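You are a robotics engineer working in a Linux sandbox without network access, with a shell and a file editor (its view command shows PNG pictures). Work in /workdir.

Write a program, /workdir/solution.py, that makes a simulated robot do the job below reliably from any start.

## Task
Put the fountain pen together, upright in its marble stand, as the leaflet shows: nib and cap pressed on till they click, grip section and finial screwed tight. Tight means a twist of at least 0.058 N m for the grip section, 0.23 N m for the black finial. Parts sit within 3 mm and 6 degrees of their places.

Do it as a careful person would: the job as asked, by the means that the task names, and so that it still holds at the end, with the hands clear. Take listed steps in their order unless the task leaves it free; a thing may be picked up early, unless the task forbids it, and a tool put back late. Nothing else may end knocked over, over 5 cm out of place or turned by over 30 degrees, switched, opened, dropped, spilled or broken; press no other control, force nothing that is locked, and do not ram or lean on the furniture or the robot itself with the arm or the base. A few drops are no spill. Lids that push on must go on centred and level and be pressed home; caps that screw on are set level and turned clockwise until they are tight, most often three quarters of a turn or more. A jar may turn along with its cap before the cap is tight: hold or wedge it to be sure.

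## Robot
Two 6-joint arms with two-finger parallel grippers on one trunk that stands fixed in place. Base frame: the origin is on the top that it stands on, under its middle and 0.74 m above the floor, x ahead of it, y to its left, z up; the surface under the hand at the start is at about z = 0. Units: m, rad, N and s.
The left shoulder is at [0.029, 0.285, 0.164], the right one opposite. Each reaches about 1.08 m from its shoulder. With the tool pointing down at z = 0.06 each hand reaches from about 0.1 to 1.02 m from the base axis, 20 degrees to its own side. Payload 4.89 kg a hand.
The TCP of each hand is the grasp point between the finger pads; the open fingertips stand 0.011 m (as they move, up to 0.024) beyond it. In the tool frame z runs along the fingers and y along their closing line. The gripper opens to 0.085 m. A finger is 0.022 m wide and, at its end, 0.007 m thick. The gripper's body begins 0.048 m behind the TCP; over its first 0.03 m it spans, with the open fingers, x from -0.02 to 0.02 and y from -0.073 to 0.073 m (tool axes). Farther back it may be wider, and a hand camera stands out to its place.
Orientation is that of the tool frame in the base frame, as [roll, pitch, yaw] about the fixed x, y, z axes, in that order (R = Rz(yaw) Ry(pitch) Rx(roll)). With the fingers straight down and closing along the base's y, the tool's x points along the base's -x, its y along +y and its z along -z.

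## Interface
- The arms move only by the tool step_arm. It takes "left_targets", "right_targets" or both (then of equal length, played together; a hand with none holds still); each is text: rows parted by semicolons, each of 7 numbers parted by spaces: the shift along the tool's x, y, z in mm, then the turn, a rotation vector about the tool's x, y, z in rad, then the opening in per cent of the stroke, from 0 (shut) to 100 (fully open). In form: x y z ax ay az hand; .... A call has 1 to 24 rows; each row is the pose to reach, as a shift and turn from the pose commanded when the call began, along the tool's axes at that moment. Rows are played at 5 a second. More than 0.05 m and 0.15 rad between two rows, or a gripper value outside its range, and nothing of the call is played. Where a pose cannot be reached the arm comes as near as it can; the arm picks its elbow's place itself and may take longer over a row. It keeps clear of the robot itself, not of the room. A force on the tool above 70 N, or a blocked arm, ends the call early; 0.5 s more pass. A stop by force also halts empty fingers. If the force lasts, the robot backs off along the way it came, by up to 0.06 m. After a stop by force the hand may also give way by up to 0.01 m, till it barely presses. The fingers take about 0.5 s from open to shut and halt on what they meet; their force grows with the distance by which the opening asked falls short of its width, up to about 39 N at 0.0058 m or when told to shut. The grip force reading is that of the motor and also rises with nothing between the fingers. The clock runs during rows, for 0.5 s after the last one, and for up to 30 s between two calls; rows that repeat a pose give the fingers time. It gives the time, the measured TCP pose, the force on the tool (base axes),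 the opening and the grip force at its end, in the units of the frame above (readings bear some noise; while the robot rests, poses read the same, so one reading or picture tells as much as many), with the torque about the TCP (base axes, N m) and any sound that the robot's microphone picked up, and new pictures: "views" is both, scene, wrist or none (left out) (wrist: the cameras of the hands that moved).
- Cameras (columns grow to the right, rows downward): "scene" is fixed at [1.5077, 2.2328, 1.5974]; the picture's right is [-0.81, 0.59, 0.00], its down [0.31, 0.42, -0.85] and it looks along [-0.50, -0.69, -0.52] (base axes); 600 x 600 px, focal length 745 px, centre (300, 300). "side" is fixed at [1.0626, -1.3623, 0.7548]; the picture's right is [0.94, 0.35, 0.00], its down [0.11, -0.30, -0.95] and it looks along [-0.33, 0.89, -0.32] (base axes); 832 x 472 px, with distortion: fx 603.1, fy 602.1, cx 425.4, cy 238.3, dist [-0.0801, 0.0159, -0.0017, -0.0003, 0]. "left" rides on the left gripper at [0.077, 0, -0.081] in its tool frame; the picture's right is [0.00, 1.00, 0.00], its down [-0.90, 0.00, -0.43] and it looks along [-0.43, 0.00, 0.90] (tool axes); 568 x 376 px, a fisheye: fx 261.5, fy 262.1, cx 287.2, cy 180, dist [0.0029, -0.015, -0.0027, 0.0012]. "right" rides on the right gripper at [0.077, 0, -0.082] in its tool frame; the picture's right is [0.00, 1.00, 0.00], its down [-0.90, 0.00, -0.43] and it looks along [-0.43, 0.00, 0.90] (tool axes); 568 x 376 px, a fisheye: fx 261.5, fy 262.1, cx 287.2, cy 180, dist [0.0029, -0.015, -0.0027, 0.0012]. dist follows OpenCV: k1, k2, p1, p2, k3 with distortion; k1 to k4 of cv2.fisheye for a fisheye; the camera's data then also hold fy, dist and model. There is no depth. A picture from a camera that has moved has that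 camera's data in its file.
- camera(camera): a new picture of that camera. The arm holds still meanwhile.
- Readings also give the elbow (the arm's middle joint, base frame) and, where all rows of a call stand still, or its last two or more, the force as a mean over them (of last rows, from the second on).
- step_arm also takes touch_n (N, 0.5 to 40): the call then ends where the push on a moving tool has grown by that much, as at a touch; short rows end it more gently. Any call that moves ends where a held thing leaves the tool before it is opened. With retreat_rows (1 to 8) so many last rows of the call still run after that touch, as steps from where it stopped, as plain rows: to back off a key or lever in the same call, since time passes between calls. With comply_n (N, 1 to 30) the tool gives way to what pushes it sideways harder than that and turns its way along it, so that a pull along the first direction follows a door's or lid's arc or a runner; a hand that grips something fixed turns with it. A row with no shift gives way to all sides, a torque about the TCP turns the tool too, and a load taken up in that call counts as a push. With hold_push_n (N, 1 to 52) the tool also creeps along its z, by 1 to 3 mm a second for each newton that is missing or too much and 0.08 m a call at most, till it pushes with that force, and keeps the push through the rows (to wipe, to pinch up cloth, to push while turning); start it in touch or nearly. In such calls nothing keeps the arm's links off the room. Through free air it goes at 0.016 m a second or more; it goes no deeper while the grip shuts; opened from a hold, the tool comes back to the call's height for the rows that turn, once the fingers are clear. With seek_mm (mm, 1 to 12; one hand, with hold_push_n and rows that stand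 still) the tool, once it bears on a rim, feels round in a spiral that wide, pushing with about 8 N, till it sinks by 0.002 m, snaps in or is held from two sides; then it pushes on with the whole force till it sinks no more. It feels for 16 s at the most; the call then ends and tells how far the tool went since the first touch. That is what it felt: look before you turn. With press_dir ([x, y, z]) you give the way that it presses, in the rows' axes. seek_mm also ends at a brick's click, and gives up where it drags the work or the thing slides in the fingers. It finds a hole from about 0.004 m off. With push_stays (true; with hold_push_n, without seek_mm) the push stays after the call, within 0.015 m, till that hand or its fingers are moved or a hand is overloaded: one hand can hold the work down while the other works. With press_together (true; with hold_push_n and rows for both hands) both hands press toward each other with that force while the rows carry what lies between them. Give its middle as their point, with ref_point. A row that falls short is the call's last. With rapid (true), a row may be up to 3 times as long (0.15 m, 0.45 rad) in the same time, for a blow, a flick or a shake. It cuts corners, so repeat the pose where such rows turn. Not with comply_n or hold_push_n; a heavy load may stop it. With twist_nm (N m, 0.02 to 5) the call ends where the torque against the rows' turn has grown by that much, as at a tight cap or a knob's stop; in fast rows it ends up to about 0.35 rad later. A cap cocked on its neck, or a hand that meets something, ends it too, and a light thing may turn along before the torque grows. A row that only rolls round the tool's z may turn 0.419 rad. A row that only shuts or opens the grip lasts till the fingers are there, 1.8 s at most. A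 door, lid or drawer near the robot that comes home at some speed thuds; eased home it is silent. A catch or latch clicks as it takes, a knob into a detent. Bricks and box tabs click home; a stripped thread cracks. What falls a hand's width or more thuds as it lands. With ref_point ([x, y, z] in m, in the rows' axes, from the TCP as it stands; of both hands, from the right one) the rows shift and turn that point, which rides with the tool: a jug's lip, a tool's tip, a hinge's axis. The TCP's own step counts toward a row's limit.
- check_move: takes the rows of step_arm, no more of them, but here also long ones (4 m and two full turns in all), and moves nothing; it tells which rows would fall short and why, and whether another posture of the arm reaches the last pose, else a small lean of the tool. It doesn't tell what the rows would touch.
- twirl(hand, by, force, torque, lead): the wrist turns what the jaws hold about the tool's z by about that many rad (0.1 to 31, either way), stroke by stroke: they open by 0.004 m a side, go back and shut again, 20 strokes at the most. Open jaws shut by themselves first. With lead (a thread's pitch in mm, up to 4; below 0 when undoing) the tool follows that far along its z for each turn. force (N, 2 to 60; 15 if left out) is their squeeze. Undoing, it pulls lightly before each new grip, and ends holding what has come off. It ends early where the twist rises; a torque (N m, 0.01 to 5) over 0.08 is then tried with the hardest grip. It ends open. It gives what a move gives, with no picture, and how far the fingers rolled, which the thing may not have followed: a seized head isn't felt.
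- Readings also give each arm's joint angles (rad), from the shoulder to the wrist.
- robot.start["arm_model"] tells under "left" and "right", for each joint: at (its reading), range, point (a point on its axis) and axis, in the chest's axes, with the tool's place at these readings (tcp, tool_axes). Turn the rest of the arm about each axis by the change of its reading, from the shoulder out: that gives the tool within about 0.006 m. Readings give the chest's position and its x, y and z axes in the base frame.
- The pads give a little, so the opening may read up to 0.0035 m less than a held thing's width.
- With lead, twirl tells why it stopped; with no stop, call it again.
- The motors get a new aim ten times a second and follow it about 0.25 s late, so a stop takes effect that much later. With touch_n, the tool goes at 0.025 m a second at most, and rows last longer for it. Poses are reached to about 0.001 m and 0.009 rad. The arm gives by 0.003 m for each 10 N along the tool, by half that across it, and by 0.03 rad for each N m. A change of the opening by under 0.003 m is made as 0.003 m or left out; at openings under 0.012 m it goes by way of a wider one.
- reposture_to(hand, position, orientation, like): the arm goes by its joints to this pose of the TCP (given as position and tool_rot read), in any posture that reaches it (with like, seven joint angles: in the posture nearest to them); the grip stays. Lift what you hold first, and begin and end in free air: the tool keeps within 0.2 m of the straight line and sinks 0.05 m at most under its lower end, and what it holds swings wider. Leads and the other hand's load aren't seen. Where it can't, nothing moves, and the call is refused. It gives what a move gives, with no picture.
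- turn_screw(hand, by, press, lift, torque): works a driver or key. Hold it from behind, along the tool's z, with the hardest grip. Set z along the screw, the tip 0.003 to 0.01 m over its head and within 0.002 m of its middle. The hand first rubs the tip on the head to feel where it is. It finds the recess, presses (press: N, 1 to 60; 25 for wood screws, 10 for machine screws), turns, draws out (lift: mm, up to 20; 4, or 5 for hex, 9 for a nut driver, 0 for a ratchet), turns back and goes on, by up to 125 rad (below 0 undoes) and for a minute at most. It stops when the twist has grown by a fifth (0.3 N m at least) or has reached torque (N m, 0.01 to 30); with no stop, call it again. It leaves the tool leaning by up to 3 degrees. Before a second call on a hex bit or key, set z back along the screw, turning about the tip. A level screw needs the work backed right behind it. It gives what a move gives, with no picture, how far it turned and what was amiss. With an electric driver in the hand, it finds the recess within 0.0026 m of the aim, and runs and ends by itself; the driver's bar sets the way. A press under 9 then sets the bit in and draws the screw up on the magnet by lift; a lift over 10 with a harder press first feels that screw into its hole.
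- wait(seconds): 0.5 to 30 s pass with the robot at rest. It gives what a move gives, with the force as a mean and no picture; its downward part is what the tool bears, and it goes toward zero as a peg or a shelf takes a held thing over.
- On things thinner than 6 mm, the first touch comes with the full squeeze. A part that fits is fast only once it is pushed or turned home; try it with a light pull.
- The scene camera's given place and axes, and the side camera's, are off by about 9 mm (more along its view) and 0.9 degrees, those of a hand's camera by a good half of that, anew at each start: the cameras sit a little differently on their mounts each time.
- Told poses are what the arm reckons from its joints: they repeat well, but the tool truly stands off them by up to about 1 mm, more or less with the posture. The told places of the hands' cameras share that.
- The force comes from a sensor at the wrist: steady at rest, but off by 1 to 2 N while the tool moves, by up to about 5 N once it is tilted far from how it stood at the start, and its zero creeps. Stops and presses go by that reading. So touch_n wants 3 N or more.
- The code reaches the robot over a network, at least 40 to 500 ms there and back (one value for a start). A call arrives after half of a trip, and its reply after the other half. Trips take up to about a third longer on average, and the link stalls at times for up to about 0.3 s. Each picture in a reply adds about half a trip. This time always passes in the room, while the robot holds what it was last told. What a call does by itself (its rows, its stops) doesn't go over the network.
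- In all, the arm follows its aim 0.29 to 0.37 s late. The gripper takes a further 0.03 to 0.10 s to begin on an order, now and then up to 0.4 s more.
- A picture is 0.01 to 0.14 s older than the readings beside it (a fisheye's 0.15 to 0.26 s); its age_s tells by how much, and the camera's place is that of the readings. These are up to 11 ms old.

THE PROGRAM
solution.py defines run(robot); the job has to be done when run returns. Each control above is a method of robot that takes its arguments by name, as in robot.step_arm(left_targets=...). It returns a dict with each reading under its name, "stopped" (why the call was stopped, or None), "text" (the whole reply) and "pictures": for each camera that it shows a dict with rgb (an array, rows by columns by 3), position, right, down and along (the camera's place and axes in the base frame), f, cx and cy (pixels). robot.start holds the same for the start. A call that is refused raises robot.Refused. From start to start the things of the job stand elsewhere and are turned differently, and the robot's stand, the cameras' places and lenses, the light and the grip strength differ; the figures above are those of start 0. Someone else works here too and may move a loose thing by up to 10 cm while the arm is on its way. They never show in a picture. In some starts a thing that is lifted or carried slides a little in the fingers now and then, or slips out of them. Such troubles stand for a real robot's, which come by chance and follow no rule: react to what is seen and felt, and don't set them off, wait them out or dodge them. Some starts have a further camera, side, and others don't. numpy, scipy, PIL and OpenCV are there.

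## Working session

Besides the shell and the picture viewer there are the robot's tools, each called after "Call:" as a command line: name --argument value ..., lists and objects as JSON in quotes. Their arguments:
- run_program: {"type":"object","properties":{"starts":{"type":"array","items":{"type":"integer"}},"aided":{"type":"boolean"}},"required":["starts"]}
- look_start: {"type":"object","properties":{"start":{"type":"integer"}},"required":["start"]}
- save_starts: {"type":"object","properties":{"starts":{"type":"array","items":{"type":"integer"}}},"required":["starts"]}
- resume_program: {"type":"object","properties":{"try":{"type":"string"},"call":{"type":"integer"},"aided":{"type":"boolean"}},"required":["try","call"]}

Start 0 reads:
clock: 0.0
left_position: [0.5334, 0.1745, 0.3074]
left_tool_rot: [-3.142, 0.0, -3.141]
left_contact_force: [0.0, 0.0, 0.0]
left_wrist_torque: [0.0, 0.0, 0.0]
left_grip_width: 0.0853
left_gripper_force: 0.0
left_joint angles: [0.223, 0.061, 0.0, 1.609, 1.67, 1.571, 0.225]
left_elbow: [0.0841, 0.4071, 0.5881]
right_position: [0.6387, -0.3226, 0.316]
right_tool_rot: [-3.141, 0.0, -3.141]
right_contact_force: [0.0, 0.0, 0.0]
right_wrist_torque: [0.0, 0.0, 0.0]
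right_grip_width: 0.0853
right_gripper_force: 0.1
right_joint angles: [-0.063, 0.19, 0.0, 1.44, 1.63, 1.571, -0.063]
right_elbow: [0.1399, -0.4181, 0.5811]
chest position: [-0.0001, 0.0001, 0.164]
chest axes: [[1.0, -0.0004, 0.0], [0.0004, 1.0, 0.0], [0.0, 0.0, 1.0]]
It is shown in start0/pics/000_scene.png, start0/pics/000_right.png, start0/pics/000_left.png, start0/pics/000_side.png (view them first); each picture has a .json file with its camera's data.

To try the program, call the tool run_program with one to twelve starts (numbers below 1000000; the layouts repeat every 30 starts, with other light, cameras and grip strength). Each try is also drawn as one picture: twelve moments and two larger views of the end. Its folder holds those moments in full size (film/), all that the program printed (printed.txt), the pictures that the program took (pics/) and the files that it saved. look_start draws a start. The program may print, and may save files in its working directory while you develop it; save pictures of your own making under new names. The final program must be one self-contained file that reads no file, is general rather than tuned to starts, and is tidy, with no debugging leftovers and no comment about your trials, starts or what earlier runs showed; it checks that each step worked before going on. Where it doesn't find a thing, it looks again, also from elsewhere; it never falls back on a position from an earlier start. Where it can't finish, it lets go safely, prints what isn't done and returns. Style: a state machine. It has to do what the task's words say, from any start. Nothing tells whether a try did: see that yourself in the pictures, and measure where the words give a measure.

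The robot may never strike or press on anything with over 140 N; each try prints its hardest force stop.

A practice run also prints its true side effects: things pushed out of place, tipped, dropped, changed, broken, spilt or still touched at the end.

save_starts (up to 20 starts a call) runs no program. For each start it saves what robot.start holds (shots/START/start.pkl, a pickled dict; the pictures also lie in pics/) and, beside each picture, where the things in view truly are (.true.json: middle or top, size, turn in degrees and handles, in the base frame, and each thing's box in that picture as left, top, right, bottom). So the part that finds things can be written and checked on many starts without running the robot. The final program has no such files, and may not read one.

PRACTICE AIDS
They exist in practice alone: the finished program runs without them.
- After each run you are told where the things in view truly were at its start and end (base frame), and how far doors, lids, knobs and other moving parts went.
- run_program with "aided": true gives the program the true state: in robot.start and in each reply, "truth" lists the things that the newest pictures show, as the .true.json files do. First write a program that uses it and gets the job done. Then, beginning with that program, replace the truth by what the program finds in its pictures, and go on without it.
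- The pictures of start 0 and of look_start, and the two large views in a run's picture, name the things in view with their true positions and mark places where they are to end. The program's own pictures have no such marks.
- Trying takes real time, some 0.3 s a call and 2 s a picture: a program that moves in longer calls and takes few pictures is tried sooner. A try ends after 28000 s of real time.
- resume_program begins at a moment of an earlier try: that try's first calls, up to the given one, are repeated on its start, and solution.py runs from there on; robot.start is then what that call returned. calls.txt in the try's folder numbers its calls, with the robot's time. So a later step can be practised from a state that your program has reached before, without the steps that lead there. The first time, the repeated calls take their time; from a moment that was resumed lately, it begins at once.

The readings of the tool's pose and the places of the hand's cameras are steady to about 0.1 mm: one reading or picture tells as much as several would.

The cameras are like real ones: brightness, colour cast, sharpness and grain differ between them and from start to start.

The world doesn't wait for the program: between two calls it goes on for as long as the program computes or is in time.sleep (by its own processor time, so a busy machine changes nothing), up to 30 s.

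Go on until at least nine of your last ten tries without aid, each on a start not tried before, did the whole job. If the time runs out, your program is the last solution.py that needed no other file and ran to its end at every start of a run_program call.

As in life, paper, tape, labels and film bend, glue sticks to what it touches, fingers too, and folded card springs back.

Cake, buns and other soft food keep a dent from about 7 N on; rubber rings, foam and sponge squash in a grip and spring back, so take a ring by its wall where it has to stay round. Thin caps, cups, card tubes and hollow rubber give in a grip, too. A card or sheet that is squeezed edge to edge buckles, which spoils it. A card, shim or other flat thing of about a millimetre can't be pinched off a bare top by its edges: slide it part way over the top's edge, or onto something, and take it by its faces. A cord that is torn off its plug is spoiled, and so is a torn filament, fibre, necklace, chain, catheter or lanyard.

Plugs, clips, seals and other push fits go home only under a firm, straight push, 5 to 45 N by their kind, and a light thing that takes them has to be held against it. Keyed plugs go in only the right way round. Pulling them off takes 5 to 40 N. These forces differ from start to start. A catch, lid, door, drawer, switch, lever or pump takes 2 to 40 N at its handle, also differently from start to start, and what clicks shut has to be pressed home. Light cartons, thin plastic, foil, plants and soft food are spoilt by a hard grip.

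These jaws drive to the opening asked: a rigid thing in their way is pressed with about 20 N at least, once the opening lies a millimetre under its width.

```bash
cd /workdir && ls -laR . | head -50 && cat start0/pics/*.json
```

```text
.:
total 16
drwxr-xr-x  4 agent agent 4096 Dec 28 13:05 .
drwxr-xr-x 22 root  root  4096 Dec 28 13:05 ..
drwxr-xr-x  2 agent agent 4096 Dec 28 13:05 pics
drwxr-xr-x  3 agent agent 4096 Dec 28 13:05 start0

./pics:
total 8
drwxr-xr-x 2 agent agent 4096 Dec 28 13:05 .
drwxr-xr-x 4 agent agent 4096 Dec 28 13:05 ..

./start0:
total 12
drwxr-xr-x 3 agent agent 4096 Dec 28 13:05 .
drwxr-xr-x 4 agent agent 4096 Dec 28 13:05 ..
drwxr-xr-x 2 agent agent 4096 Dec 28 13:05 pics

./start0/pics:
total 1968
drwxr-xr-x 2 agent agent   4096 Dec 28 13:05 .
drwxr-xr-x 3 agent agent   4096 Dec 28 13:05 ..
-rw-r--r-- 1 agent agent    269 Jan  1  1970 000_left.json
-rw-r--r-- 1 agent agent 288076 Jan  1  1970 000_left.png
-rw-r--r-- 1 agent agent    272 Jan  1  1970 000_right.json
-rw-r--r-- 1 agent agent 337377 Jan  1  1970 000_right.png
-rw-r--r-- 1 agent agent    197 Jan  1  1970 000_scene.json
-rw-r--r-- 1 agent agent 694550 Jan  1  1970 000_scene.png
-rw-r--r-- 1 agent agent    277 Jan  1  1970 000_side.json
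-rw-r--r-- 1 agent agent 662410 Jan  1  1970 000_side.png
{"position": [0.4569, 0.1756, 0.389], "right": [-0.001, 1.0, 0.0012], "down": [0.9022, 0.0003, 0.4313], "along": [0.4313, 0.0015, -0.9022], "f": 261.5, "cx": 287.2, "cy": 180.0, "fy": 262.1, "dist": [0.0029, -0.015, -0.0027, 0.0012], "model": "fisheye", "age_s": 0.217}{"position": [0.5618, -0.3226, 0.3972], "right": [0.0001, 1.0, 0.0007], "down": [0.9022, -0.0004, 0.4315], "along": [0.4315, 0.0005, -0.9022], "f": 261.5, "cx": 287.2, "cy": 180.0, "fy": 262.1, "dist": [0.0029, -0.015, -0.0027, 0.0012], "model": "fisheye", "age_s": 0.174}{"position": [1.5077, 2.2328, 1.5974], "right": [-0.8068, 0.5909, 0.0], "down": [0.307, 0.4192, -0.8544], "along": [-0.5048, -0.6893, -0.5196], "f": 744.6, "cx": 300.0, "cy": 300.0, "age_s": 0.023}{"position": [1.0626, -1.3623, 0.7548], "right": [0.9385, 0.3454, 0.0], "down": [0.109, -0.2962, -0.9489], "along": [-0.3277, 0.8905, -0.3156], "f": 603.1, "cx": 425.4, "cy": 238.3, "fy": 602.1, "dist": [-0.0801, 0.0159, -0.0017, -0.0003, 0], "model": "radial", "age_s": 0.038}
```

View /workdir/start0/pics/000_scene.png

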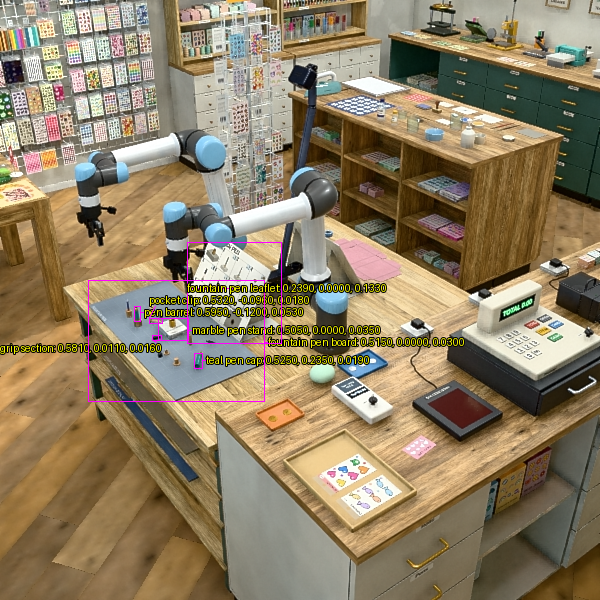

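View /workdir/start0/pics/000_right.png

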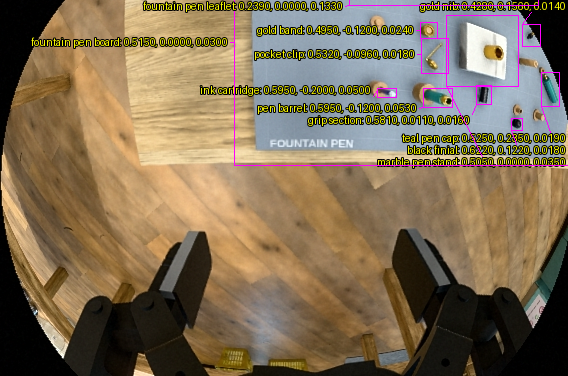

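View /workdir/start0/pics/000_left.png

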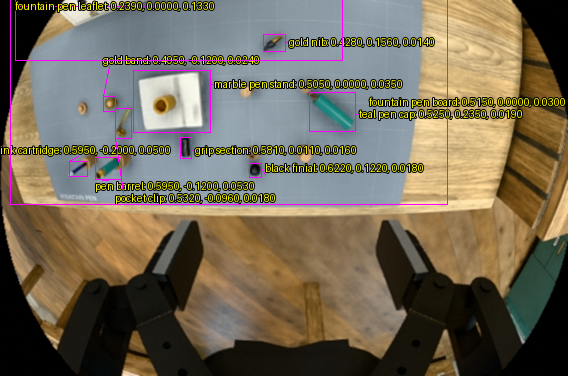

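View /workdir/start0/pics/000_side.png

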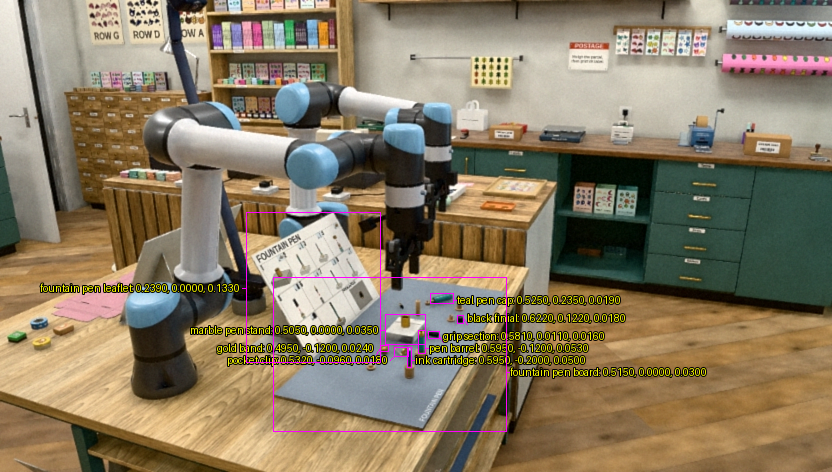

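Call:
save_starts --starts '[0,1,2,3,4,5,6,7,8,9,10,11,12,13,14,15,16,17,18,19]'

```text
shots/0: start.pkl, pics/000_scene.true.json, pics/000_right.true.json, pics/000_left.true.json, pics/000_side.true.json
shots/1: start.pkl, pics/000_scene.true.json, pics/000_right.true.json, pics/000_left.true.json, pics/000_side.true.json
shots/2: start.pkl, pics/000_scene.true.json, pics/000_right.true.json, pics/000_left.true.json, pics/000_side.true.json
shots/3: start.pkl, pics/000_scene.true.json, pics/000_right.true.json, pics/000_left.true.json, pics/000_side.true.json
shots/4: start.pkl, pics/000_scene.true.json, pics/000_right.true.json, pics/000_left.true.json, pics/000_side.true.json
shots/5: start.pkl, pics/000_scene.true.json, pics/000_right.true.json, pics/000_left.true.json, pics/000_side.true.json
shots/6: start.pkl, pics/000_scene.true.json, pics/000_right.true.json, pics/000_left.true.json, pics/000_side.true.json
shots/7: start.pkl, pics/000_scene.true.json, pics/000_right.true.json, pics/000_left.true.json, pics/000_side.true.json
shots/8: start.pkl, pics/000_scene.true.json, pics/000_right.true.json, pics/000_left.true.json, pics/000_side.true.json
shots/9: start.pkl, pics/000_scene.true.json, pics/000_right.true.json, pics/000_left.true.json, pics/000_side.true.json
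shots/10: start.pkl, pics/000_scene.true.json, pics/000_right.true.json, pics/000_left.true.json, pics/000_side.true.json
shots/11: start.pkl, pics/000_scene.true.json, pics/000_right.true.json, pics/000_left.true.json, pics/000_side.true.json
shots/12: start.pkl, pics/000_scene.true.json, pics/000_right.true.json, pics/000_left.true.json, pics/000_side.true.json
shots/13: start.pkl, pics/000_scene.true.json, pics/000_right.true.json, pics/000_left.true.json, pics/000_side.true.json
shots/14: start.pkl, pics/000_scene.true.json, pics/000_right.true.json, pics/000_left.true.json, pics/000_side.true.json
shots/15: start.pkl, pics/000_scene.true.json, pics/000_right.true.json, pics/000_left.true.json, pics/000_side.true.json
shots/16: start.pkl, pics/000_scene.true.json, pics/000_right.true.json, pics/000_left.true.json, pics/000_side.true.json
shots/17: start.pkl, pics/000_scene.true.json, pics/000_right.true.json, pics/000_left.true.json, pics/000_side.true.json
shots/18: start.pkl, pics/000_scene.true.json, pics/000_right.true.json, pics/000_left.true.json, pics/000_side.true.json
shots/19: start.pkl, pics/000_scene.true.json, pics/000_right.true.json, pics/000_left.true.json, pics/000_side.true.json
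```

```bash
cd /workdir && nproc && free -g && python3 -c "import cv2, scipy, numpy, PIL, sys; print(cv2.__version__, scipy.__version__, numpy.__version__, PIL.__version__, sys.version)"; pip list 2>/dev/null | head -50; which gcc g++ cc
```

```text
2
               total        used        free      shared  buff/cache   available
Mem:               3           0           3           0           0           3
Swap:              0           0           0
4.12.0 1.16.1 2.3.5 12.3.0 3.13.15 (main, Aug  5 2026, 12:25:43) [GCC 15.3.0]which: no gcc in (/usr/local/sbin:/usr/local/bin:/usr/sbin:/usr/bin:/sbin:/bin)
which: no g++ in (/usr/local/sbin:/usr/local/bin:/usr/sbin:/usr/bin:/sbin:/bin)
which: no cc in (/usr/local/sbin:/usr/local/bin:/usr/sbin:/usr/bin:/sbin:/bin)
```

Call:
save_starts --starts '[20,21,22,23,24,25,26,27,28,29]'

```text
shots/20: start.pkl, pics/000_scene.true.json, pics/000_right.true.json, pics/000_left.true.json, pics/000_side.true.json
shots/21: start.pkl, pics/000_scene.true.json, pics/000_right.true.json, pics/000_left.true.json, pics/000_side.true.json
shots/22: start.pkl, pics/000_scene.true.json, pics/000_right.true.json, pics/000_left.true.json, pics/000_side.true.json
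shots/23: start.pkl, pics/000_scene.true.json, pics/000_right.true.json, pics/000_left.true.json, pics/000_side.true.json
shots/24: start.pkl, pics/000_scene.true.json, pics/000_right.true.json, pics/000_left.true.json, pics/000_side.true.json
shots/25: start.pkl, pics/000_scene.true.json, pics/000_right.true.json, pics/000_left.true.json, pics/000_side.true.json
shots/26: start.pkl, pics/000_scene.true.json, pics/000_right.true.json, pics/000_left.true.json, pics/000_side.true.json
shots/27: start.pkl, pics/000_scene.true.json, pics/000_right.true.json, pics/000_left.true.json, pics/000_side.true.json
shots/28: start.pkl, pics/000_scene.true.json, pics/000_right.true.json, pics/000_left.true.json, pics/000_side.true.json
shots/29: start.pkl, pics/000_scene.true.json, pics/000_right.true.json, pics/000_left.true.json, pics/000_side.true.json
```

```bash
cd /workdir && ls -R shots/0 && python3 -c "
import pickle,json
s=pickle.load(open('shots/0/start.pkl','rb'))
for k,v in s.items():
    if k=='pictures':
        for c,p in v.items(): print(c,{a:(b if a!='rgb' else b.shape) for a,b in p.items()})
    else: print(k,':',v)
"; cat shots/0/pics/000_side.true.json
```

```text
shots/0:
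pics
start.pkl

shots/0/pics:
000_left.json
000_left.png
000_left.true.json
000_right.json
000_right.png
000_right.true.json
000_scene.json
000_scene.png
000_scene.true.json
000_side.json
000_side.png
000_side.true.json
stopped : None
text : clock: 0.0
left_position: [0.5334, 0.1745, 0.3074]
left_tool_rot: [-3.142, 0.0, -3.141]
left_contact_force: [0.0, 0.0, 0.0]
left_wrist_torque: [0.0, 0.0, 0.0]
left_grip_width: 0.0853
left_gripper_force: 0.0
left_joint angles: [0.223, 0.061, 0.0, 1.609, 1.67, 1.571, 0.225]
left_elbow: [0.0841, 0.4071, 0.5881]
right_position: [0.6387, -0.3226, 0.316]
right_tool_rot: [-3.141, 0.0, -3.141]
right_contact_force: [0.0, 0.0, 0.0]
right_wrist_torque: [0.0, 0.0, 0.0]
right_grip_width: 0.0853
right_gripper_force: 0.1
right_joint angles: [-0.063, 0.19, 0.0, 1.44, 1.63, 1.571, -0.063]
right_elbow: [0.1399, -0.4181, 0.5811]
chest position: [-0.0001, 0.0001, 0.164]
chest axes: [[1.0, -0.0004, 0.0], [0.0004, 1.0, 0.0], [0.0, 0.0, 1.0]]
clock : 0.0
left_position : [0.5334, 0.1745, 0.3074]
left_tool_rot : [-3.142, 0.0, -3.141]
left_contact_force : [0.0, 0.0, 0.0]
left_wrist_torque : [0.0, 0.0, 0.0]
left_grip_width : 0.0853
left_gripper_force : 0.0
left_joint angles : [0.223, 0.061, 0.0, 1.609, 1.67, 1.571, 0.225]
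left_elbow : [0.0841, 0.4071, 0.5881]
right_position : [0.6387, -0.3226, 0.316]
right_tool_rot : [-3.141, 0.0, -3.141]
right_contact_force : [0.0, 0.0, 0.0]
right_wrist_torque : [0.0, 0.0, 0.0]
right_grip_width : 0.0853
right_gripper_force : 0.1
right_joint angles : [-0.063, 0.19, 0.0, 1.44, 1.63, 1.571, -0.063]
right_elbow : [0.1399, -0.4181, 0.5811]
chest position : [-0.0001, 0.0001, 0.164]
chest axes : [[1.0, -0.0004, 0.0], [0.0004, 1.0, 0.0], [0.0, 0.0, 1.0]]
scene {'position': array([1.5077, 2.2328, 1.5974]), 'right': array([-0.8068,  0.5909,  0.    ]), 'down': array([ 0.307 ,  0.4192, -0.8544]), 'along': array([-0.5048, -0.6893, -0.5196]), 'f': 744.6, 'cx': 300.0, 'cy': 300.0, 'age_s': 0.023, 'rgb': (600, 600, 3)}
right {'position': array([ 0.5618, -0.3226,  0.3972]), 'right': array([1.e-04, 1.e+00, 7.e-04]), 'down': array([ 9.022e-01, -4.000e-04,  4.315e-01]), 'along': array([ 4.315e-01,  5.000e-04, -9.022e-01]), 'f': 261.5, 'cx': 287.2, 'cy': 180.0, 'fy': 262.1, 'dist': array([ 0.0029, -0.015 , -0.0027,  0.0012]), 'model': 'fisheye', 'age_s': 0.174, 'rgb': (376, 568, 3)}
left {'position': array([0.4569, 0.1756, 0.389 ]), 'right': array([-0.001 ,  1.    ,  0.0012]), 'down': array([9.022e-01, 3.000e-04, 4.313e-01]), 'along': array([ 0.4313,  0.0015, -0.9022]), 'f': 261.5, 'cx': 287.2, 'cy': 180.0, 'fy': 262.1, 'dist': array([ 0.0029, -0.015 , -0.0027,  0.0012]), 'model': 'fisheye', 'age_s': 0.217, 'rgb': (376, 568, 3)}
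side {'position': array([ 1.0626, -1.3623,  0.7548]), 'right': array([0.9385, 0.3454, 0.    ]), 'down': array([ 0.109 , -0.2962, -0.9489]), 'along': array([-0.3277,  0.8905, -0.3156]), 'f': 603.1, 'cx': 425.4, 'cy': 238.3, 'fy': 602.1, 'dist': array([-0.0801,  0.0159, -0.0017, -0.0003,  0.    ]), 'model': 'radial', 'age_s': 0.038, 'rgb': (472, 832, 3)}
arm_model : {'left': {'at': [0.2241, 0.06109, 0.0, 1.6085, 1.66976, 1.57115, 0.22497], 'range': [[-2.96706, 2.96706], [-1.65806, 1.95477], [0.0, 0.0], [0.03491, 2.86234], [-1.15192, 4.76475], [-2.96706, 2.96706], [-3.05433, 3.05433]], 'point': [[0.06, 0.42, 0.0], [0.0293, 0.2855, 0.0], [0.0293, 0.2855, 0.0], [0.0838, 0.4074, 0.4242], [0.4641, 0.3207, 0.3855], [0.4359, 0.1969, 0.3855], [0.5334, 0.1747, 0.2855]], 'axis': [[0.0, 0.0, -1.0], [0.2222, 0.975, 0.0], [0.0, 0.0, 0.0], [0.2222, 0.975, 0.0], [-0.2222, -0.975, 0.0], [0.975, -0.2222, 0.0001], [-0.0002, -0.0004, 1.0]], 'slides': [False, False, False, False, False, False, False], 'tcp': [0.5334, 0.1748, 0.1435], 'tool_axes': [[-1.0, -0.0008, -0.0002], [-0.0008, 1.0, 0.0004], [0.0002, 0.0004, -1.0]]}, 'right': {'at': [-0.06283, 0.18937, 0.0, 1.44042, 1.63031, 1.57115, -0.06266], 'range': [[-2.96706, 2.96706], [-1.65806, 1.95477], [0.0, 0.0], [0.03491, 2.86234], [-1.15192, 4.76475], [-2.96706, 2.96706], [-3.05433, 3.05433]], 'point': [[0.06, -0.42, 0.0], [0.0687, -0.2823, 0.0], [0.0687, -0.2823, 0.0], [0.1403, -0.418, 0.4174], [0.5308, -0.4426, 0.3943], [0.5388, -0.3159, 0.3943], [0.6387, -0.3222, 0.2943]], 'axis': [[0.0, 0.0, 1.0], [0.0629, 0.998, 0.0], [0.0, 0.0, 0.0], [0.0629, 0.998, 0.0], [-0.0629, -0.998, 0.0], [-0.998, 0.0629, -0.0003], [0.0003, -0.0004, -1.0]], 'slides': [False, False, False, False, False, False, False], 'tcp': [0.6387, -0.3223, 0.1523], 'tool_axes':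 [[-1.0, 0.0002, -0.0003], [0.0002, 1.0, -0.0004], [0.0003, -0.0004, -1.0]]}}
{"time_s": 0.0, "things": [{"name": "pen barrel", "centre": [0.595, -0.12, 0.053], "size": [0.016, 0.016, 0.079], "yaw": 90.0, "tilt": 0, "foot_top_z": [0.013, 0.092], "box": [418, 330, 425, 353]}, {"name": "ink cartridge", "centre": [0.595, -0.2, 0.05], "size": [0.007, 0.007, 0.073], "yaw": 90.0, "tilt": 0, "foot_top_z": [0.013, 0.086], "box": [407, 347, 411, 367]}, {"name": "gold band", "centre": [0.495, -0.12, 0.024], "size": [0.02, 0.02, 0.006], "yaw": 90.0, "tilt": 0, "foot_top_z": [0.021, 0.027], "box": [380, 345, 388, 351]}, {"name": "pocket clip", "centre": [0.532, -0.096, 0.018], "size": [0.02, 0.023, 0.045], "yaw": 49.0, "tilt": 91, "foot_top_z": [0.003, 0.033], "box": [394, 347, 408, 356]}, {"name": "grip section", "centre": [0.581, 0.011, 0.016], "size": [0.016, 0.016, 0.028], "yaw": 90.0, "tilt": 91, "foot_top_z": [0.007, 0.026], "box": [428, 331, 439, 338]}, {"name": "gold nib", "centre": [0.428, 0.156, 0.014], "size": [0.01, 0.01, 0.039], "yaw": 37.0, "tilt": 90, "foot_top_z": [0.008, 0.02]}, {"name": "teal pen cap", "centre": [0.525, 0.235, 0.019], "size": [0.02, 0.02, 0.076], "yaw": 142.0, "tilt": 90, "foot_top_z": [0.006, 0.032], "box": [430, 293, 453, 303]}, {"name": "black finial", "centre": [0.622, 0.122, 0.018], "size": [0.018, 0.018, 0.018], "yaw": -46.0, "tilt": 0, "foot_top_z": [0.009, 0.027], "box": [457, 315, 463, 323]}, {"name": "marble pen stand", "centre": [0.505, 0.0, 0.035], "size": [0.1, 0.08, 0.052], "yaw": 90.0, "tilt": 0, "foot_top_z": [0.009, 0.061], "box": [385, 314, 425, 344]}, {"name": "fountain pen board", "centre": [0.515, 0.0, 0.03], "size": [0.76, 0.36, 0.059], "yaw": 90.0, "tilt": 0, "foot_top_z": [0.0, 0.059], "box": [273, 277, 506, 431]}, {"name":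 "fountain pen leaflet", "centre": [0.239, 0.0, 0.133], "size": [0.42, 0.193, 0.265], "yaw": 90.0, "tilt": 0, "foot_top_z": [0.0, 0.265], "box": [246, 212, 380, 362]}]}
```

```bash
cd /workdir && python3 -c "
import json,glob,pickle
for s in range(30):
    T={}
    for f in glob.glob(f'shots/{s}/pics/*.true.json'):
        for t in json.load(open(f))['things']: T[t['name']]=t
    st=pickle.load(open(f'shots/{s}/start.pkl','rb'))
    print('---',s, list(st['pictures']), st['left_position'],st['right_position'],st['chest position'])
    for n in sorted(T):
        t=T[n]; print('   %-22s'%n,t['centre'],t['size'],t['yaw'],t['tilt'],t['foot_top_z'], {k:v for k,v in t.items() if k not in ('name','centre','size','yaw','tilt','foot_top_z','box')})
" > truth.txt; head -150 truth.txt
```

```text
--- 0 ['scene', 'right', 'left', 'side'] [0.5334, 0.1745, 0.3074] [0.6387, -0.3226, 0.316] [-0.0001, 0.0001, 0.164]
   black finial           [0.622, 0.122, 0.018] [0.018, 0.018, 0.018] -46.0 0 [0.009, 0.027] {}
   fountain pen board     [0.515, 0.0, 0.03] [0.76, 0.36, 0.059] 90.0 0 [0.0, 0.059] {}
   fountain pen leaflet   [0.239, 0.0, 0.133] [0.42, 0.193, 0.265] 90.0 0 [0.0, 0.265] {}
   gold band              [0.495, -0.12, 0.024] [0.02, 0.02, 0.006] 90.0 0 [0.021, 0.027] {}
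   gold nib               [0.428, 0.156, 0.014] [0.01, 0.01, 0.039] 37.0 90 [0.008, 0.02] {}
   grip section           [0.581, 0.011, 0.016] [0.016, 0.016, 0.028] 90.0 91 [0.007, 0.026] {}
   ink cartridge          [0.595, -0.2, 0.05] [0.007, 0.007, 0.073] 90.0 0 [0.013, 0.086] {}
   marble pen stand       [0.505, 0.0, 0.035] [0.1, 0.08, 0.052] 90.0 0 [0.009, 0.061] {}
   pen barrel             [0.595, -0.12, 0.053] [0.016, 0.016, 0.079] 90.0 0 [0.013, 0.092] {}
   pocket clip            [0.532, -0.096, 0.018] [0.02, 0.023, 0.045] 49.0 91 [0.003, 0.033] {}
   teal pen cap           [0.525, 0.235, 0.019] [0.02, 0.02, 0.076] 142.0 90 [0.006, 0.032] {}
--- 1 ['scene', 'right', 'left', 'side'] [0.553, 0.1002, 0.2928] [0.5449, -0.2837, 0.261] [-0.0, 0.0001, 0.1643]
   black finial           [0.604, 0.177, 0.018] [0.018, 0.018, 0.018] 54.0 0 [0.009, 0.027] {}
   fountain pen board     [0.515, -0.05, 0.03] [0.76, 0.36, 0.059] 90.0 0 [0.0, 0.059] {}
   fountain pen leaflet   [0.239, -0.05, 0.133] [0.42, 0.193, 0.265] 90.0 0 [0.0, 0.265] {}
   gold band              [0.495, -0.17, 0.024] [0.02, 0.02, 0.006] 90.0 0 [0.021, 0.027] {}
   gold nib               [0.578, -0.104, 0.014] [0.01, 0.01, 0.039] -60.0 90 [0.008, 0.02] {}
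   grip section           [0.635, -0.06, 0.016] [0.016, 0.016, 0.028] 74.0 91 [0.007, 0.026] {}
   ink cartridge          [0.595, -0.25, 0.05] [0.007, 0.007, 0.073] 90.0 0 [0.013, 0.086] {}
   marble pen stand       [0.505, -0.05, 0.035] [0.1, 0.08, 0.052] 90.0 0 [0.009, 0.061] {}
   pen barrel             [0.595, -0.17, 0.053] [0.016, 0.016, 0.079] 90.0 0 [0.013, 0.092] {}
   pocket clip            [0.424, -0.186, 0.018] [0.02, 0.023, 0.045] 99.0 91 [0.003, 0.033] {}
   teal pen cap           [0.428, -0.007, 0.019] [0.02, 0.02, 0.076] 127.0 90 [0.005, 0.033] {}
--- 2 ['scene', 'right', 'left', 'side'] [0.5815, 0.2624, 0.3225] [0.6189, -0.3453, 0.2697] [-0.0, 0.0, 0.1639]
   black finial           [0.453, 0.105, 0.018] [0.018, 0.018, 0.018] -90.0 0 [0.009, 0.027] {}
   fountain pen board     [0.465, 0.0, 0.03] [0.76, 0.36, 0.059] 90.0 0 [0.0, 0.059] {}
   gold band              [0.445, -0.12, 0.024] [0.02, 0.02, 0.006] 90.0 0 [0.021, 0.027] {}
   gold nib               [0.356, 0.203, 0.014] [0.01, 0.01, 0.039] -41.0 90 [0.008, 0.02] {}
   grip section           [0.532, 0.005, 0.016] [0.016, 0.016, 0.028] -11.0 91 [0.007, 0.026] {}
   ink cartridge          [0.545, -0.2, 0.05] [0.007, 0.007, 0.073] 90.0 0 [0.013, 0.086] {}
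   marble pen stand       [0.455, 0.0, 0.035] [0.1, 0.08, 0.052] 90.0 0 [0.009, 0.061] {}
   pen barrel             [0.545, -0.12, 0.053] [0.016, 0.016, 0.079] 90.0 0 [0.013, 0.092] {}
   pocket clip            [0.579, 0.088, 0.018] [0.02, 0.023, 0.045] 168.0 91 [0.003, 0.033] {}
   teal pen cap           [0.598, 0.164, 0.019] [0.02, 0.02, 0.076] 45.0 90 [0.006, 0.032] {}
--- 3 ['scene', 'right', 'left', 'side'] [0.5443, 0.1364, 0.2698] [0.5768, -0.2438, 0.3433] [-0.0, -0.0001, 0.1639]
   black finial           [0.617, 0.124, 0.018] [0.018, 0.018, 0.018] 87.0 0 [0.009, 0.027] {}
   fountain pen board     [0.465, -0.05, 0.03] [0.76, 0.36, 0.059] 90.0 0 [0.0, 0.059] {}
   fountain pen leaflet   [0.189, -0.05, 0.133] [0.42, 0.193, 0.265] 90.0 0 [0.0, 0.265] {}
   gold band              [0.445, -0.17, 0.024] [0.02, 0.02, 0.006] 90.0 0 [0.021, 0.027] {}
   gold nib               [0.453, 0.214, 0.014] [0.01, 0.01, 0.039] -46.0 90 [0.008, 0.02] {}
   grip section           [0.549, 0.022, 0.016] [0.016, 0.016, 0.028] -28.0 91 [0.007, 0.026] {}
   ink cartridge          [0.545, -0.25, 0.05] [0.007, 0.007, 0.073] 90.0 0 [0.013, 0.086] {}
   marble pen stand       [0.455, -0.05, 0.035] [0.1, 0.08, 0.052] 90.0 0 [0.009, 0.061] {}
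   pen barrel             [0.545, -0.17, 0.053] [0.016, 0.016, 0.079] 90.0 0 [0.013, 0.092] {}
   pocket clip            [0.495, 0.201, 0.018] [0.02, 0.023, 0.045] 68.0 91 [0.003, 0.033] {}
   teal pen cap           [0.548, 0.205, 0.019] [0.02, 0.02, 0.076] -32.0 90 [0.005, 0.032] {}
--- 4 ['scene', 'right', 'left', 'side'] [0.5102, 0.2339, 0.3488] [0.548, -0.1213, 0.3548] [0.0001, 0.0001, 0.164]
   black finial           [0.574, 0.148, 0.018] [0.018, 0.018, 0.018] 124.0 0 [0.009, 0.027] {}
   fountain pen board     [0.515, 0.05, 0.03] [0.76, 0.36, 0.059] 90.0 0 [0.0, 0.059] {}
   fountain pen leaflet   [0.239, 0.05, 0.133] [0.42, 0.193, 0.265] 90.0 0 [0.0, 0.265] {}
   gold band              [0.495, -0.07, 0.024] [0.02, 0.02, 0.006] 90.0 0 [0.021, 0.027] {}
   gold nib               [0.655, -0.064, 0.014] [0.01, 0.01, 0.039] 47.0 90 [0.008, 0.02] {}
   grip section           [0.588, 0.115, 0.016] [0.016, 0.016, 0.028] 3.0 91 [0.007, 0.026] {}
   ink cartridge          [0.595, -0.15, 0.05] [0.007, 0.007, 0.073] 90.0 0 [0.013, 0.086] {}
   marble pen stand       [0.505, 0.05, 0.035] [0.1, 0.08, 0.052] 90.0 0 [0.009, 0.061] {}
   pen barrel             [0.595, -0.07, 0.053] [0.016, 0.016, 0.079] 90.0 0 [0.013, 0.092] {}
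   pocket clip            [0.681, -0.101, 0.008] [0.02, 0.023, 0.045] 96.0 54 [-0.017, 0.032] {}
   teal pen cap           [0.668, 0.219, 0.019] [0.02, 0.02, 0.076] -71.0 90 [0.006, 0.032] {}
--- 5 ['scene', 'right', 'left', 'side'] [0.5591, 0.0468, 0.3229] [0.2803, -0.2687, 0.2938] [-0.0001, -0.0, 0.1641]
   black finial           [0.527, 0.072, 0.018] [0.018, 0.018, 0.018] -41.0 0 [0.009, 0.027] {}
   fountain pen board     [0.465, -0.1, 0.03] [0.76, 0.36, 0.059] 90.0 0 [0.0, 0.059] {}
   fountain pen leaflet   [0.189, -0.1, 0.133] [0.42, 0.193, 0.265] 90.0 0 [0.0, 0.265] {}
   gold band              [0.445, -0.22, 0.024] [0.02, 0.02, 0.006] 90.0 0 [0.021, 0.027] {}
   gold nib               [0.612, -0.313, 0.014] [0.01, 0.01, 0.039] -1.0 90 [0.008, 0.02] {}
   grip section           [0.56, -0.274, 0.016] [0.016, 0.016, 0.028] -7.0 91 [0.007, 0.026] {}
   ink cartridge          [0.545, -0.3, 0.05] [0.007, 0.007, 0.073] 90.0 0 [0.013, 0.086] {}
   marble pen stand       [0.455, -0.1, 0.035] [0.1, 0.08, 0.052] 90.0 0 [0.009, 0.061] {}
   pen barrel             [0.545, -0.22, 0.053] [0.016, 0.016, 0.079] 90.0 0 [0.013, 0.092] {}
   pocket clip            [0.378, -0.048, 0.018] [0.02, 0.023, 0.045] -58.0 91 [0.003, 0.033] {}
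   teal pen cap           [0.376, -0.151, 0.019] [0.02, 0.02, 0.076] 48.0 90 [0.006, 0.032] {}
--- 6 ['scene', 'right', 'left', 'side'] [0.6066, 0.2924, 0.3197] [0.5393, -0.1541, 0.325] [0.0, 0.0001, 0.164]
   black finial           [0.636, 0.048, 0.018] [0.018, 0.018, 0.018] 139.0 0 [0.009, 0.027] {}
   fountain pen board     [0.515, 0.05, 0.03] [0.76, 0.36, 0.059] 90.0 0 [0.0, 0.059] {}
   fountain pen leaflet   [0.239, 0.05, 0.133] [0.42, 0.193, 0.265] 90.0 0 [0.0, 0.265] {}
   gold band              [0.495, -0.07, 0.024] [0.02, 0.02, 0.006] 90.0 0 [0.021, 0.027] {}
   gold nib               [0.538, 0.339, 0.014] [0.01, 0.01, 0.039] -41.0 90 [0.008, 0.02] {}
   grip section           [0.592, 0.107, 0.016] [0.016, 0.016, 0.028] 58.0 91 [0.007, 0.026] {}
   ink cartridge          [0.595, -0.15, 0.05] [0.007, 0.007, 0.073] 90.0 0 [0.013, 0.086] {}
   marble pen stand       [0.505, 0.05, 0.035] [0.1, 0.08, 0.052] 90.0 0 [0.009, 0.061] {}
   pen barrel             [0.595, -0.07, 0.053] [0.016, 0.016, 0.079] 90.0 0 [0.013, 0.092] {}
   pocket clip            [0.448, 0.184, 0.018] [0.02, 0.023, 0.045] -130.0 91 [0.003, 0.033] {}
   teal pen cap           [0.61, 0.221, 0.019] [0.02, 0.02, 0.076] 76.0 90 [0.006, 0.031] {}
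--- 7 ['scene', 'right', 'left', 'side'] [0.4997, 0.255, 0.3421] [0.6226, -0.25, 0.3127] [0.0, 0.0002, 0.1641]
   black finial           [0.393, 0.019, 0.018] [0.018, 0.018, 0.018] -178.0 0 [0.009, 0.027] {}
   fountain pen board     [0.465, 0.1, 0.03] [0.76, 0.36, 0.059] 90.0 0 [0.0, 0.059] {}
   fountain pen leaflet   [0.189, 0.1, 0.133] [0.42, 0.193, 0.265] 90.0 0 [0.0, 0.265] {}
   gold band              [0.445, -0.02, 0.024] [0.02, 0.02, 0.006] 90.0 0 [0.021, 0.027] {}
   gold nib               [0.594, 0.282, 0.014] [0.01, 0.01, 0.039] 21.0 90 [0.008, 0.02] {}
   grip section           [0.484, -0.142, 0.016] [0.016, 0.016, 0.028] 35.0 91 [0.007, 0.026] {}
   ink cartridge          [0.545, -0.1, 0.05] [0.007, 0.007, 0.073] 90.0 0 [0.013, 0.086] {}
   marble pen stand       [0.455, 0.1, 0.035] [0.1, 0.08, 0.052] 90.0 0 [0.009, 0.061] {}
   pen barrel             [0.545, -0.02, 0.053] [0.016, 0.016, 0.079] 90.0 0 [0.013, 0.092] {}
   pocket clip            [0.421, 0.276, 0.018] [0.02, 0.023, 0.045] -53.0 91 [0.003, 0.033] {}
   teal pen cap           [0.571, 0.013, 0.019] [0.02, 0.02, 0.076] -80.0 90 [0.006, 0.032] {}
--- 8 ['scene', 'right', 'left', 'side'] [0.4852, 0.2818, 0.3221] [0.5395, -0.1546, 0.31] [0.0001, -0.0002, 0.1641]
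   black finial           [0.463, 0.333, 0.018] [0.018, 0.018, 0.018] -105.0 0 [0.009, 0.027] {}
   fountain pen board     [0.515, 0.1, 0.03] [0.76, 0.36, 0.059] 90.0 0 [0.0, 0.059] {}
   fountain pen leaflet   [0.239, 0.1, 0.133] [0.42, 0.193, 0.265] 90.0 0 [0.0, 0.265] {}
   gold band              [0.495, -0.02, 0.024] [0.02, 0.02, 0.006] 90.0 0 [0.021, 0.027] {}
   gold nib               [0.568, 0.124, 0.014] [0.01, 0.01, 0.039] -19.0 90 [0.008, 0.02] {}
   grip section           [0.589, 0.036, 0.016] [0.016, 0.016, 0.028] 48.0 91 [0.007, 0.026] {}
   ink cartridge          [0.595, -0.1, 0.05] [0.007, 0.007, 0.073] 90.0 0 [0.013, 0.086] {}
   marble pen stand       [0.505, 0.1, 0.035] [0.1, 0.08, 0.052] 90.0 0 [0.009, 0.061] {}
   pen barrel             [0.595, -0.02, 0.053] [0.016, 0.016, 0.079] 90.0 0 [0.013, 0.092] {}
   pocket clip            [0.628, -0.069, 0.018] [0.02, 0.023, 0.045] 10.0 91 [0.003, 0.033] {}
   teal pen cap           [0.65, 0.252, 0.019] [0.02, 0.02, 0.076] 37.0 90 [0.005, 0.032] {}
--- 9 ['scene', 'right', 'left', 'side'] [0.6133, 0.3245, 0.2665] [0.6121, -0.2275, 0.2536] [0.0, -0.0002, 0.1642]
   black finial           [0.622, 0.263, 0.018] [0.018, 0.018, 0.018] -17.0 0 [0.009, 0.027] {}
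   fountain pen board     [0.515, 0.0, 0.03] [0.76, 0.36, 0.059] 90.0 0 [0.0, 0.059] {}
   gold band              [0.495, -0.12, 0.024] [0.02, 0.02, 0.006] 90.0 0 [0.021, 0.027] {}
   gold nib               [0.428, 0.09, 0.014] [0.01, 0.01, 0.039] -87.0 90 [0.008, 0.02] {}
   grip section           [0.423, 0.134, 0.016] [0.016, 0.016, 0.028] 0.0 91 [0.007, 0.026] {}
   ink cartridge          [0.595, -0.2, 0.05] [0.007, 0.007, 0.073] 90.0 0 [0.013, 0.086] {}
   marble pen stand       [0.505, 0.0, 0.035] [0.1, 0.08, 0.052] 90.0 0 [0.009, 0.061] {}
   pen barrel             [0.595, -0.12, 0.053] [0.016, 0.016, 0.079] 90.0 0 [0.013, 0.092] {}
   pocket clip            [0.531, -0.181, 0.018] [0.02, 0.023, 0.045] -58.0 91 [0.003, 0.033] {}
   teal pen cap           [0.631, 0.109, 0.019] [0.02, 0.02, 0.076] -65.0 90 [0.005, 0.032] {}
--- 10 ['scene', 'right', 'left', 'side'] [0.4818, 0.2879, 0.2893] [0.5343, -0.1701, 0.3555] [-0.0001, -0.0002, 0.1639]
   black finial           [0.379, 0.293, 0.018] [0.018, 0.018, 0.018] 53.0 0 [0.009, 0.027] {}
   fountain pen board     [0.465, 0.05, 0.03] [0.76, 0.36, 0.059] 90.0 0 [0.0, 0.059] {}
   fountain pen leaflet   [0.189, 0.05, 0.133] [0.42, 0.193, 0.265] 90.0 0 [0.0, 0.265] {}
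   gold band              [0.445, -0.07, 0.024] [0.02, 0.02, 0.006] 90.0 0 [0.021, 0.027] {}
   gold nib               [0.404, -0.113, 0.014] [0.01, 0.01, 0.039] 65.0 90 [0.008, 0.02] {}
   grip section           [0.392, 0.006, 0.016] [0.016, 0.016, 0.028] 20.0 91 [0.007, 0.026] {}
   ink cartridge          [0.545, -0.15, 0.05] [0.007, 0.007, 0.073] 90.0 0 [0.013, 0.086] {}
   marble pen stand       [0.455, 0.05, 0.035] [0.1, 0.08, 0.052] 90.0 0 [0.009, 0.061] {}
   pen barrel             [0.545, -0.07, 0.053] [0.016, 0.016, 0.079] 90.0 0 [0.013, 0.092] {}
   pocket clip            [0.471, -0.134, 0.018] [0.02, 0.023, 0.045] 142.0 91 [0.003, 0.033] {}
   teal pen cap           [0.549, 0.325, 0.019] [0.02, 0.02, 0.076] 122.0 90 [0.009, 0.029] {}
--- 11 ['scene', 'right', 'left', 'side'] [0.5548, 0.0847, 0.3116] [0.3764, -0.2895, 0.3381] [0.0001, -0.0, 0.1641]
   black finial           [0.48, 0.191, 0.018] [0.018, 0.018, 0.018] -113.0 0 [0.009, 0.027] {}
   fountain pen board     [0.465, -0.1, 0.03] [0.76, 0.36, 0.059] 90.0 0 [0.0, 0.059] {}
   fountain pen leaflet   [0.189, -0.1, 0.133] [0.42, 0.193, 0.265] 90.0 0 [0.0, 0.265] {}
   gold band              [0.445, -0.22, 0.024] [0.02, 0.02, 0.006] 90.0 0 [0.021, 0.027] {}
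   gold nib               [0.362, -0.244, 0.014] [0.01, 0.01, 0.039] 42.0 90 [0.008, 0.02] {}
   grip section           [0.611, -0.074, 0.016] [0.016, 0.016, 0.028] 42.0 91 [0.007, 0.026] {}
   ink cartridge          [0.545, -0.3, 0.05] [0.007, 0.007, 0.073] 90.0 0 [0.013, 0.086] {}
   marble pen stand       [0.455, -0.1, 0.035] [0.1, 0.08, 0.052] 90.0 0 [0.009, 0.061] {}
   pen barrel             [0.545, -0.22, 0.053] [0.016, 0.016, 0.079] 90.0 0 [0.013, 0.092] {}
   pocket clip            [0.537, -0.118, 0.018] [0.02, 0.023, 0.045] -72.0 91 [0.003, 0.033] {}
   teal pen cap           [0.531, 0.204, 0.019] [0.02, 0.02, 0.076] 57.0 90 [0.006, 0.032] {}
--- 12 ['scene', 'right', 'left', 'side'] [0.5724, 0.1861, 0.3362] [0.5236, -0.2014, 0.2602] [0.0002, 0.0001, 0.1639]
   black finial           [0.585, 0.35, 0.018] [0.018, 0.018, 0.018] 35.0 0 [0.009, 0.027] {}
   fountain pen board     [0.465, 0.1, 0.03] [0.76, 0.36, 0.059] 90.0 0 [0.0, 0.059] {}
   gold band              [0.445, -0.02, 0.024] [0.02, 0.02, 0.006] 90.0 0 [0.021, 0.027] {}
   gold nib               [0.511, 0.369, 0.014] [0.01, 0.01, 0.039] -78.0 90 [0.008, 0.02] {}
   grip section           [0.508, -0.077, 0.016] [0.016, 0.016, 0.028] -53.0 91 [0.007, 0.026] {}
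   ink cartridge          [0.545, -0.1, 0.05] [0.007, 0.007, 0.073] 90.0 0 [0.013, 0.086] {}
   marble pen stand       [0.455, 0.1, 0.035] [0.1, 0.08, 0.052] 90.0 0 [0.009, 0.061] {}
```

```bash
cd /workdir && mkdir -p tmp && python3 -c "
from PIL import Image
im=Image.open('shots/0/pics/000_side.png').crop((230,190,530,450)).resize((1200,1040),Image.LANCZOS); im.save('tmp/a.png')
im=Image.open('shots/0/pics/000_left.png').crop((0,0,440,220)).resize((1320,660),Image.LANCZOS); im.save('tmp/b.png')
"
```

```text
(no output)
```

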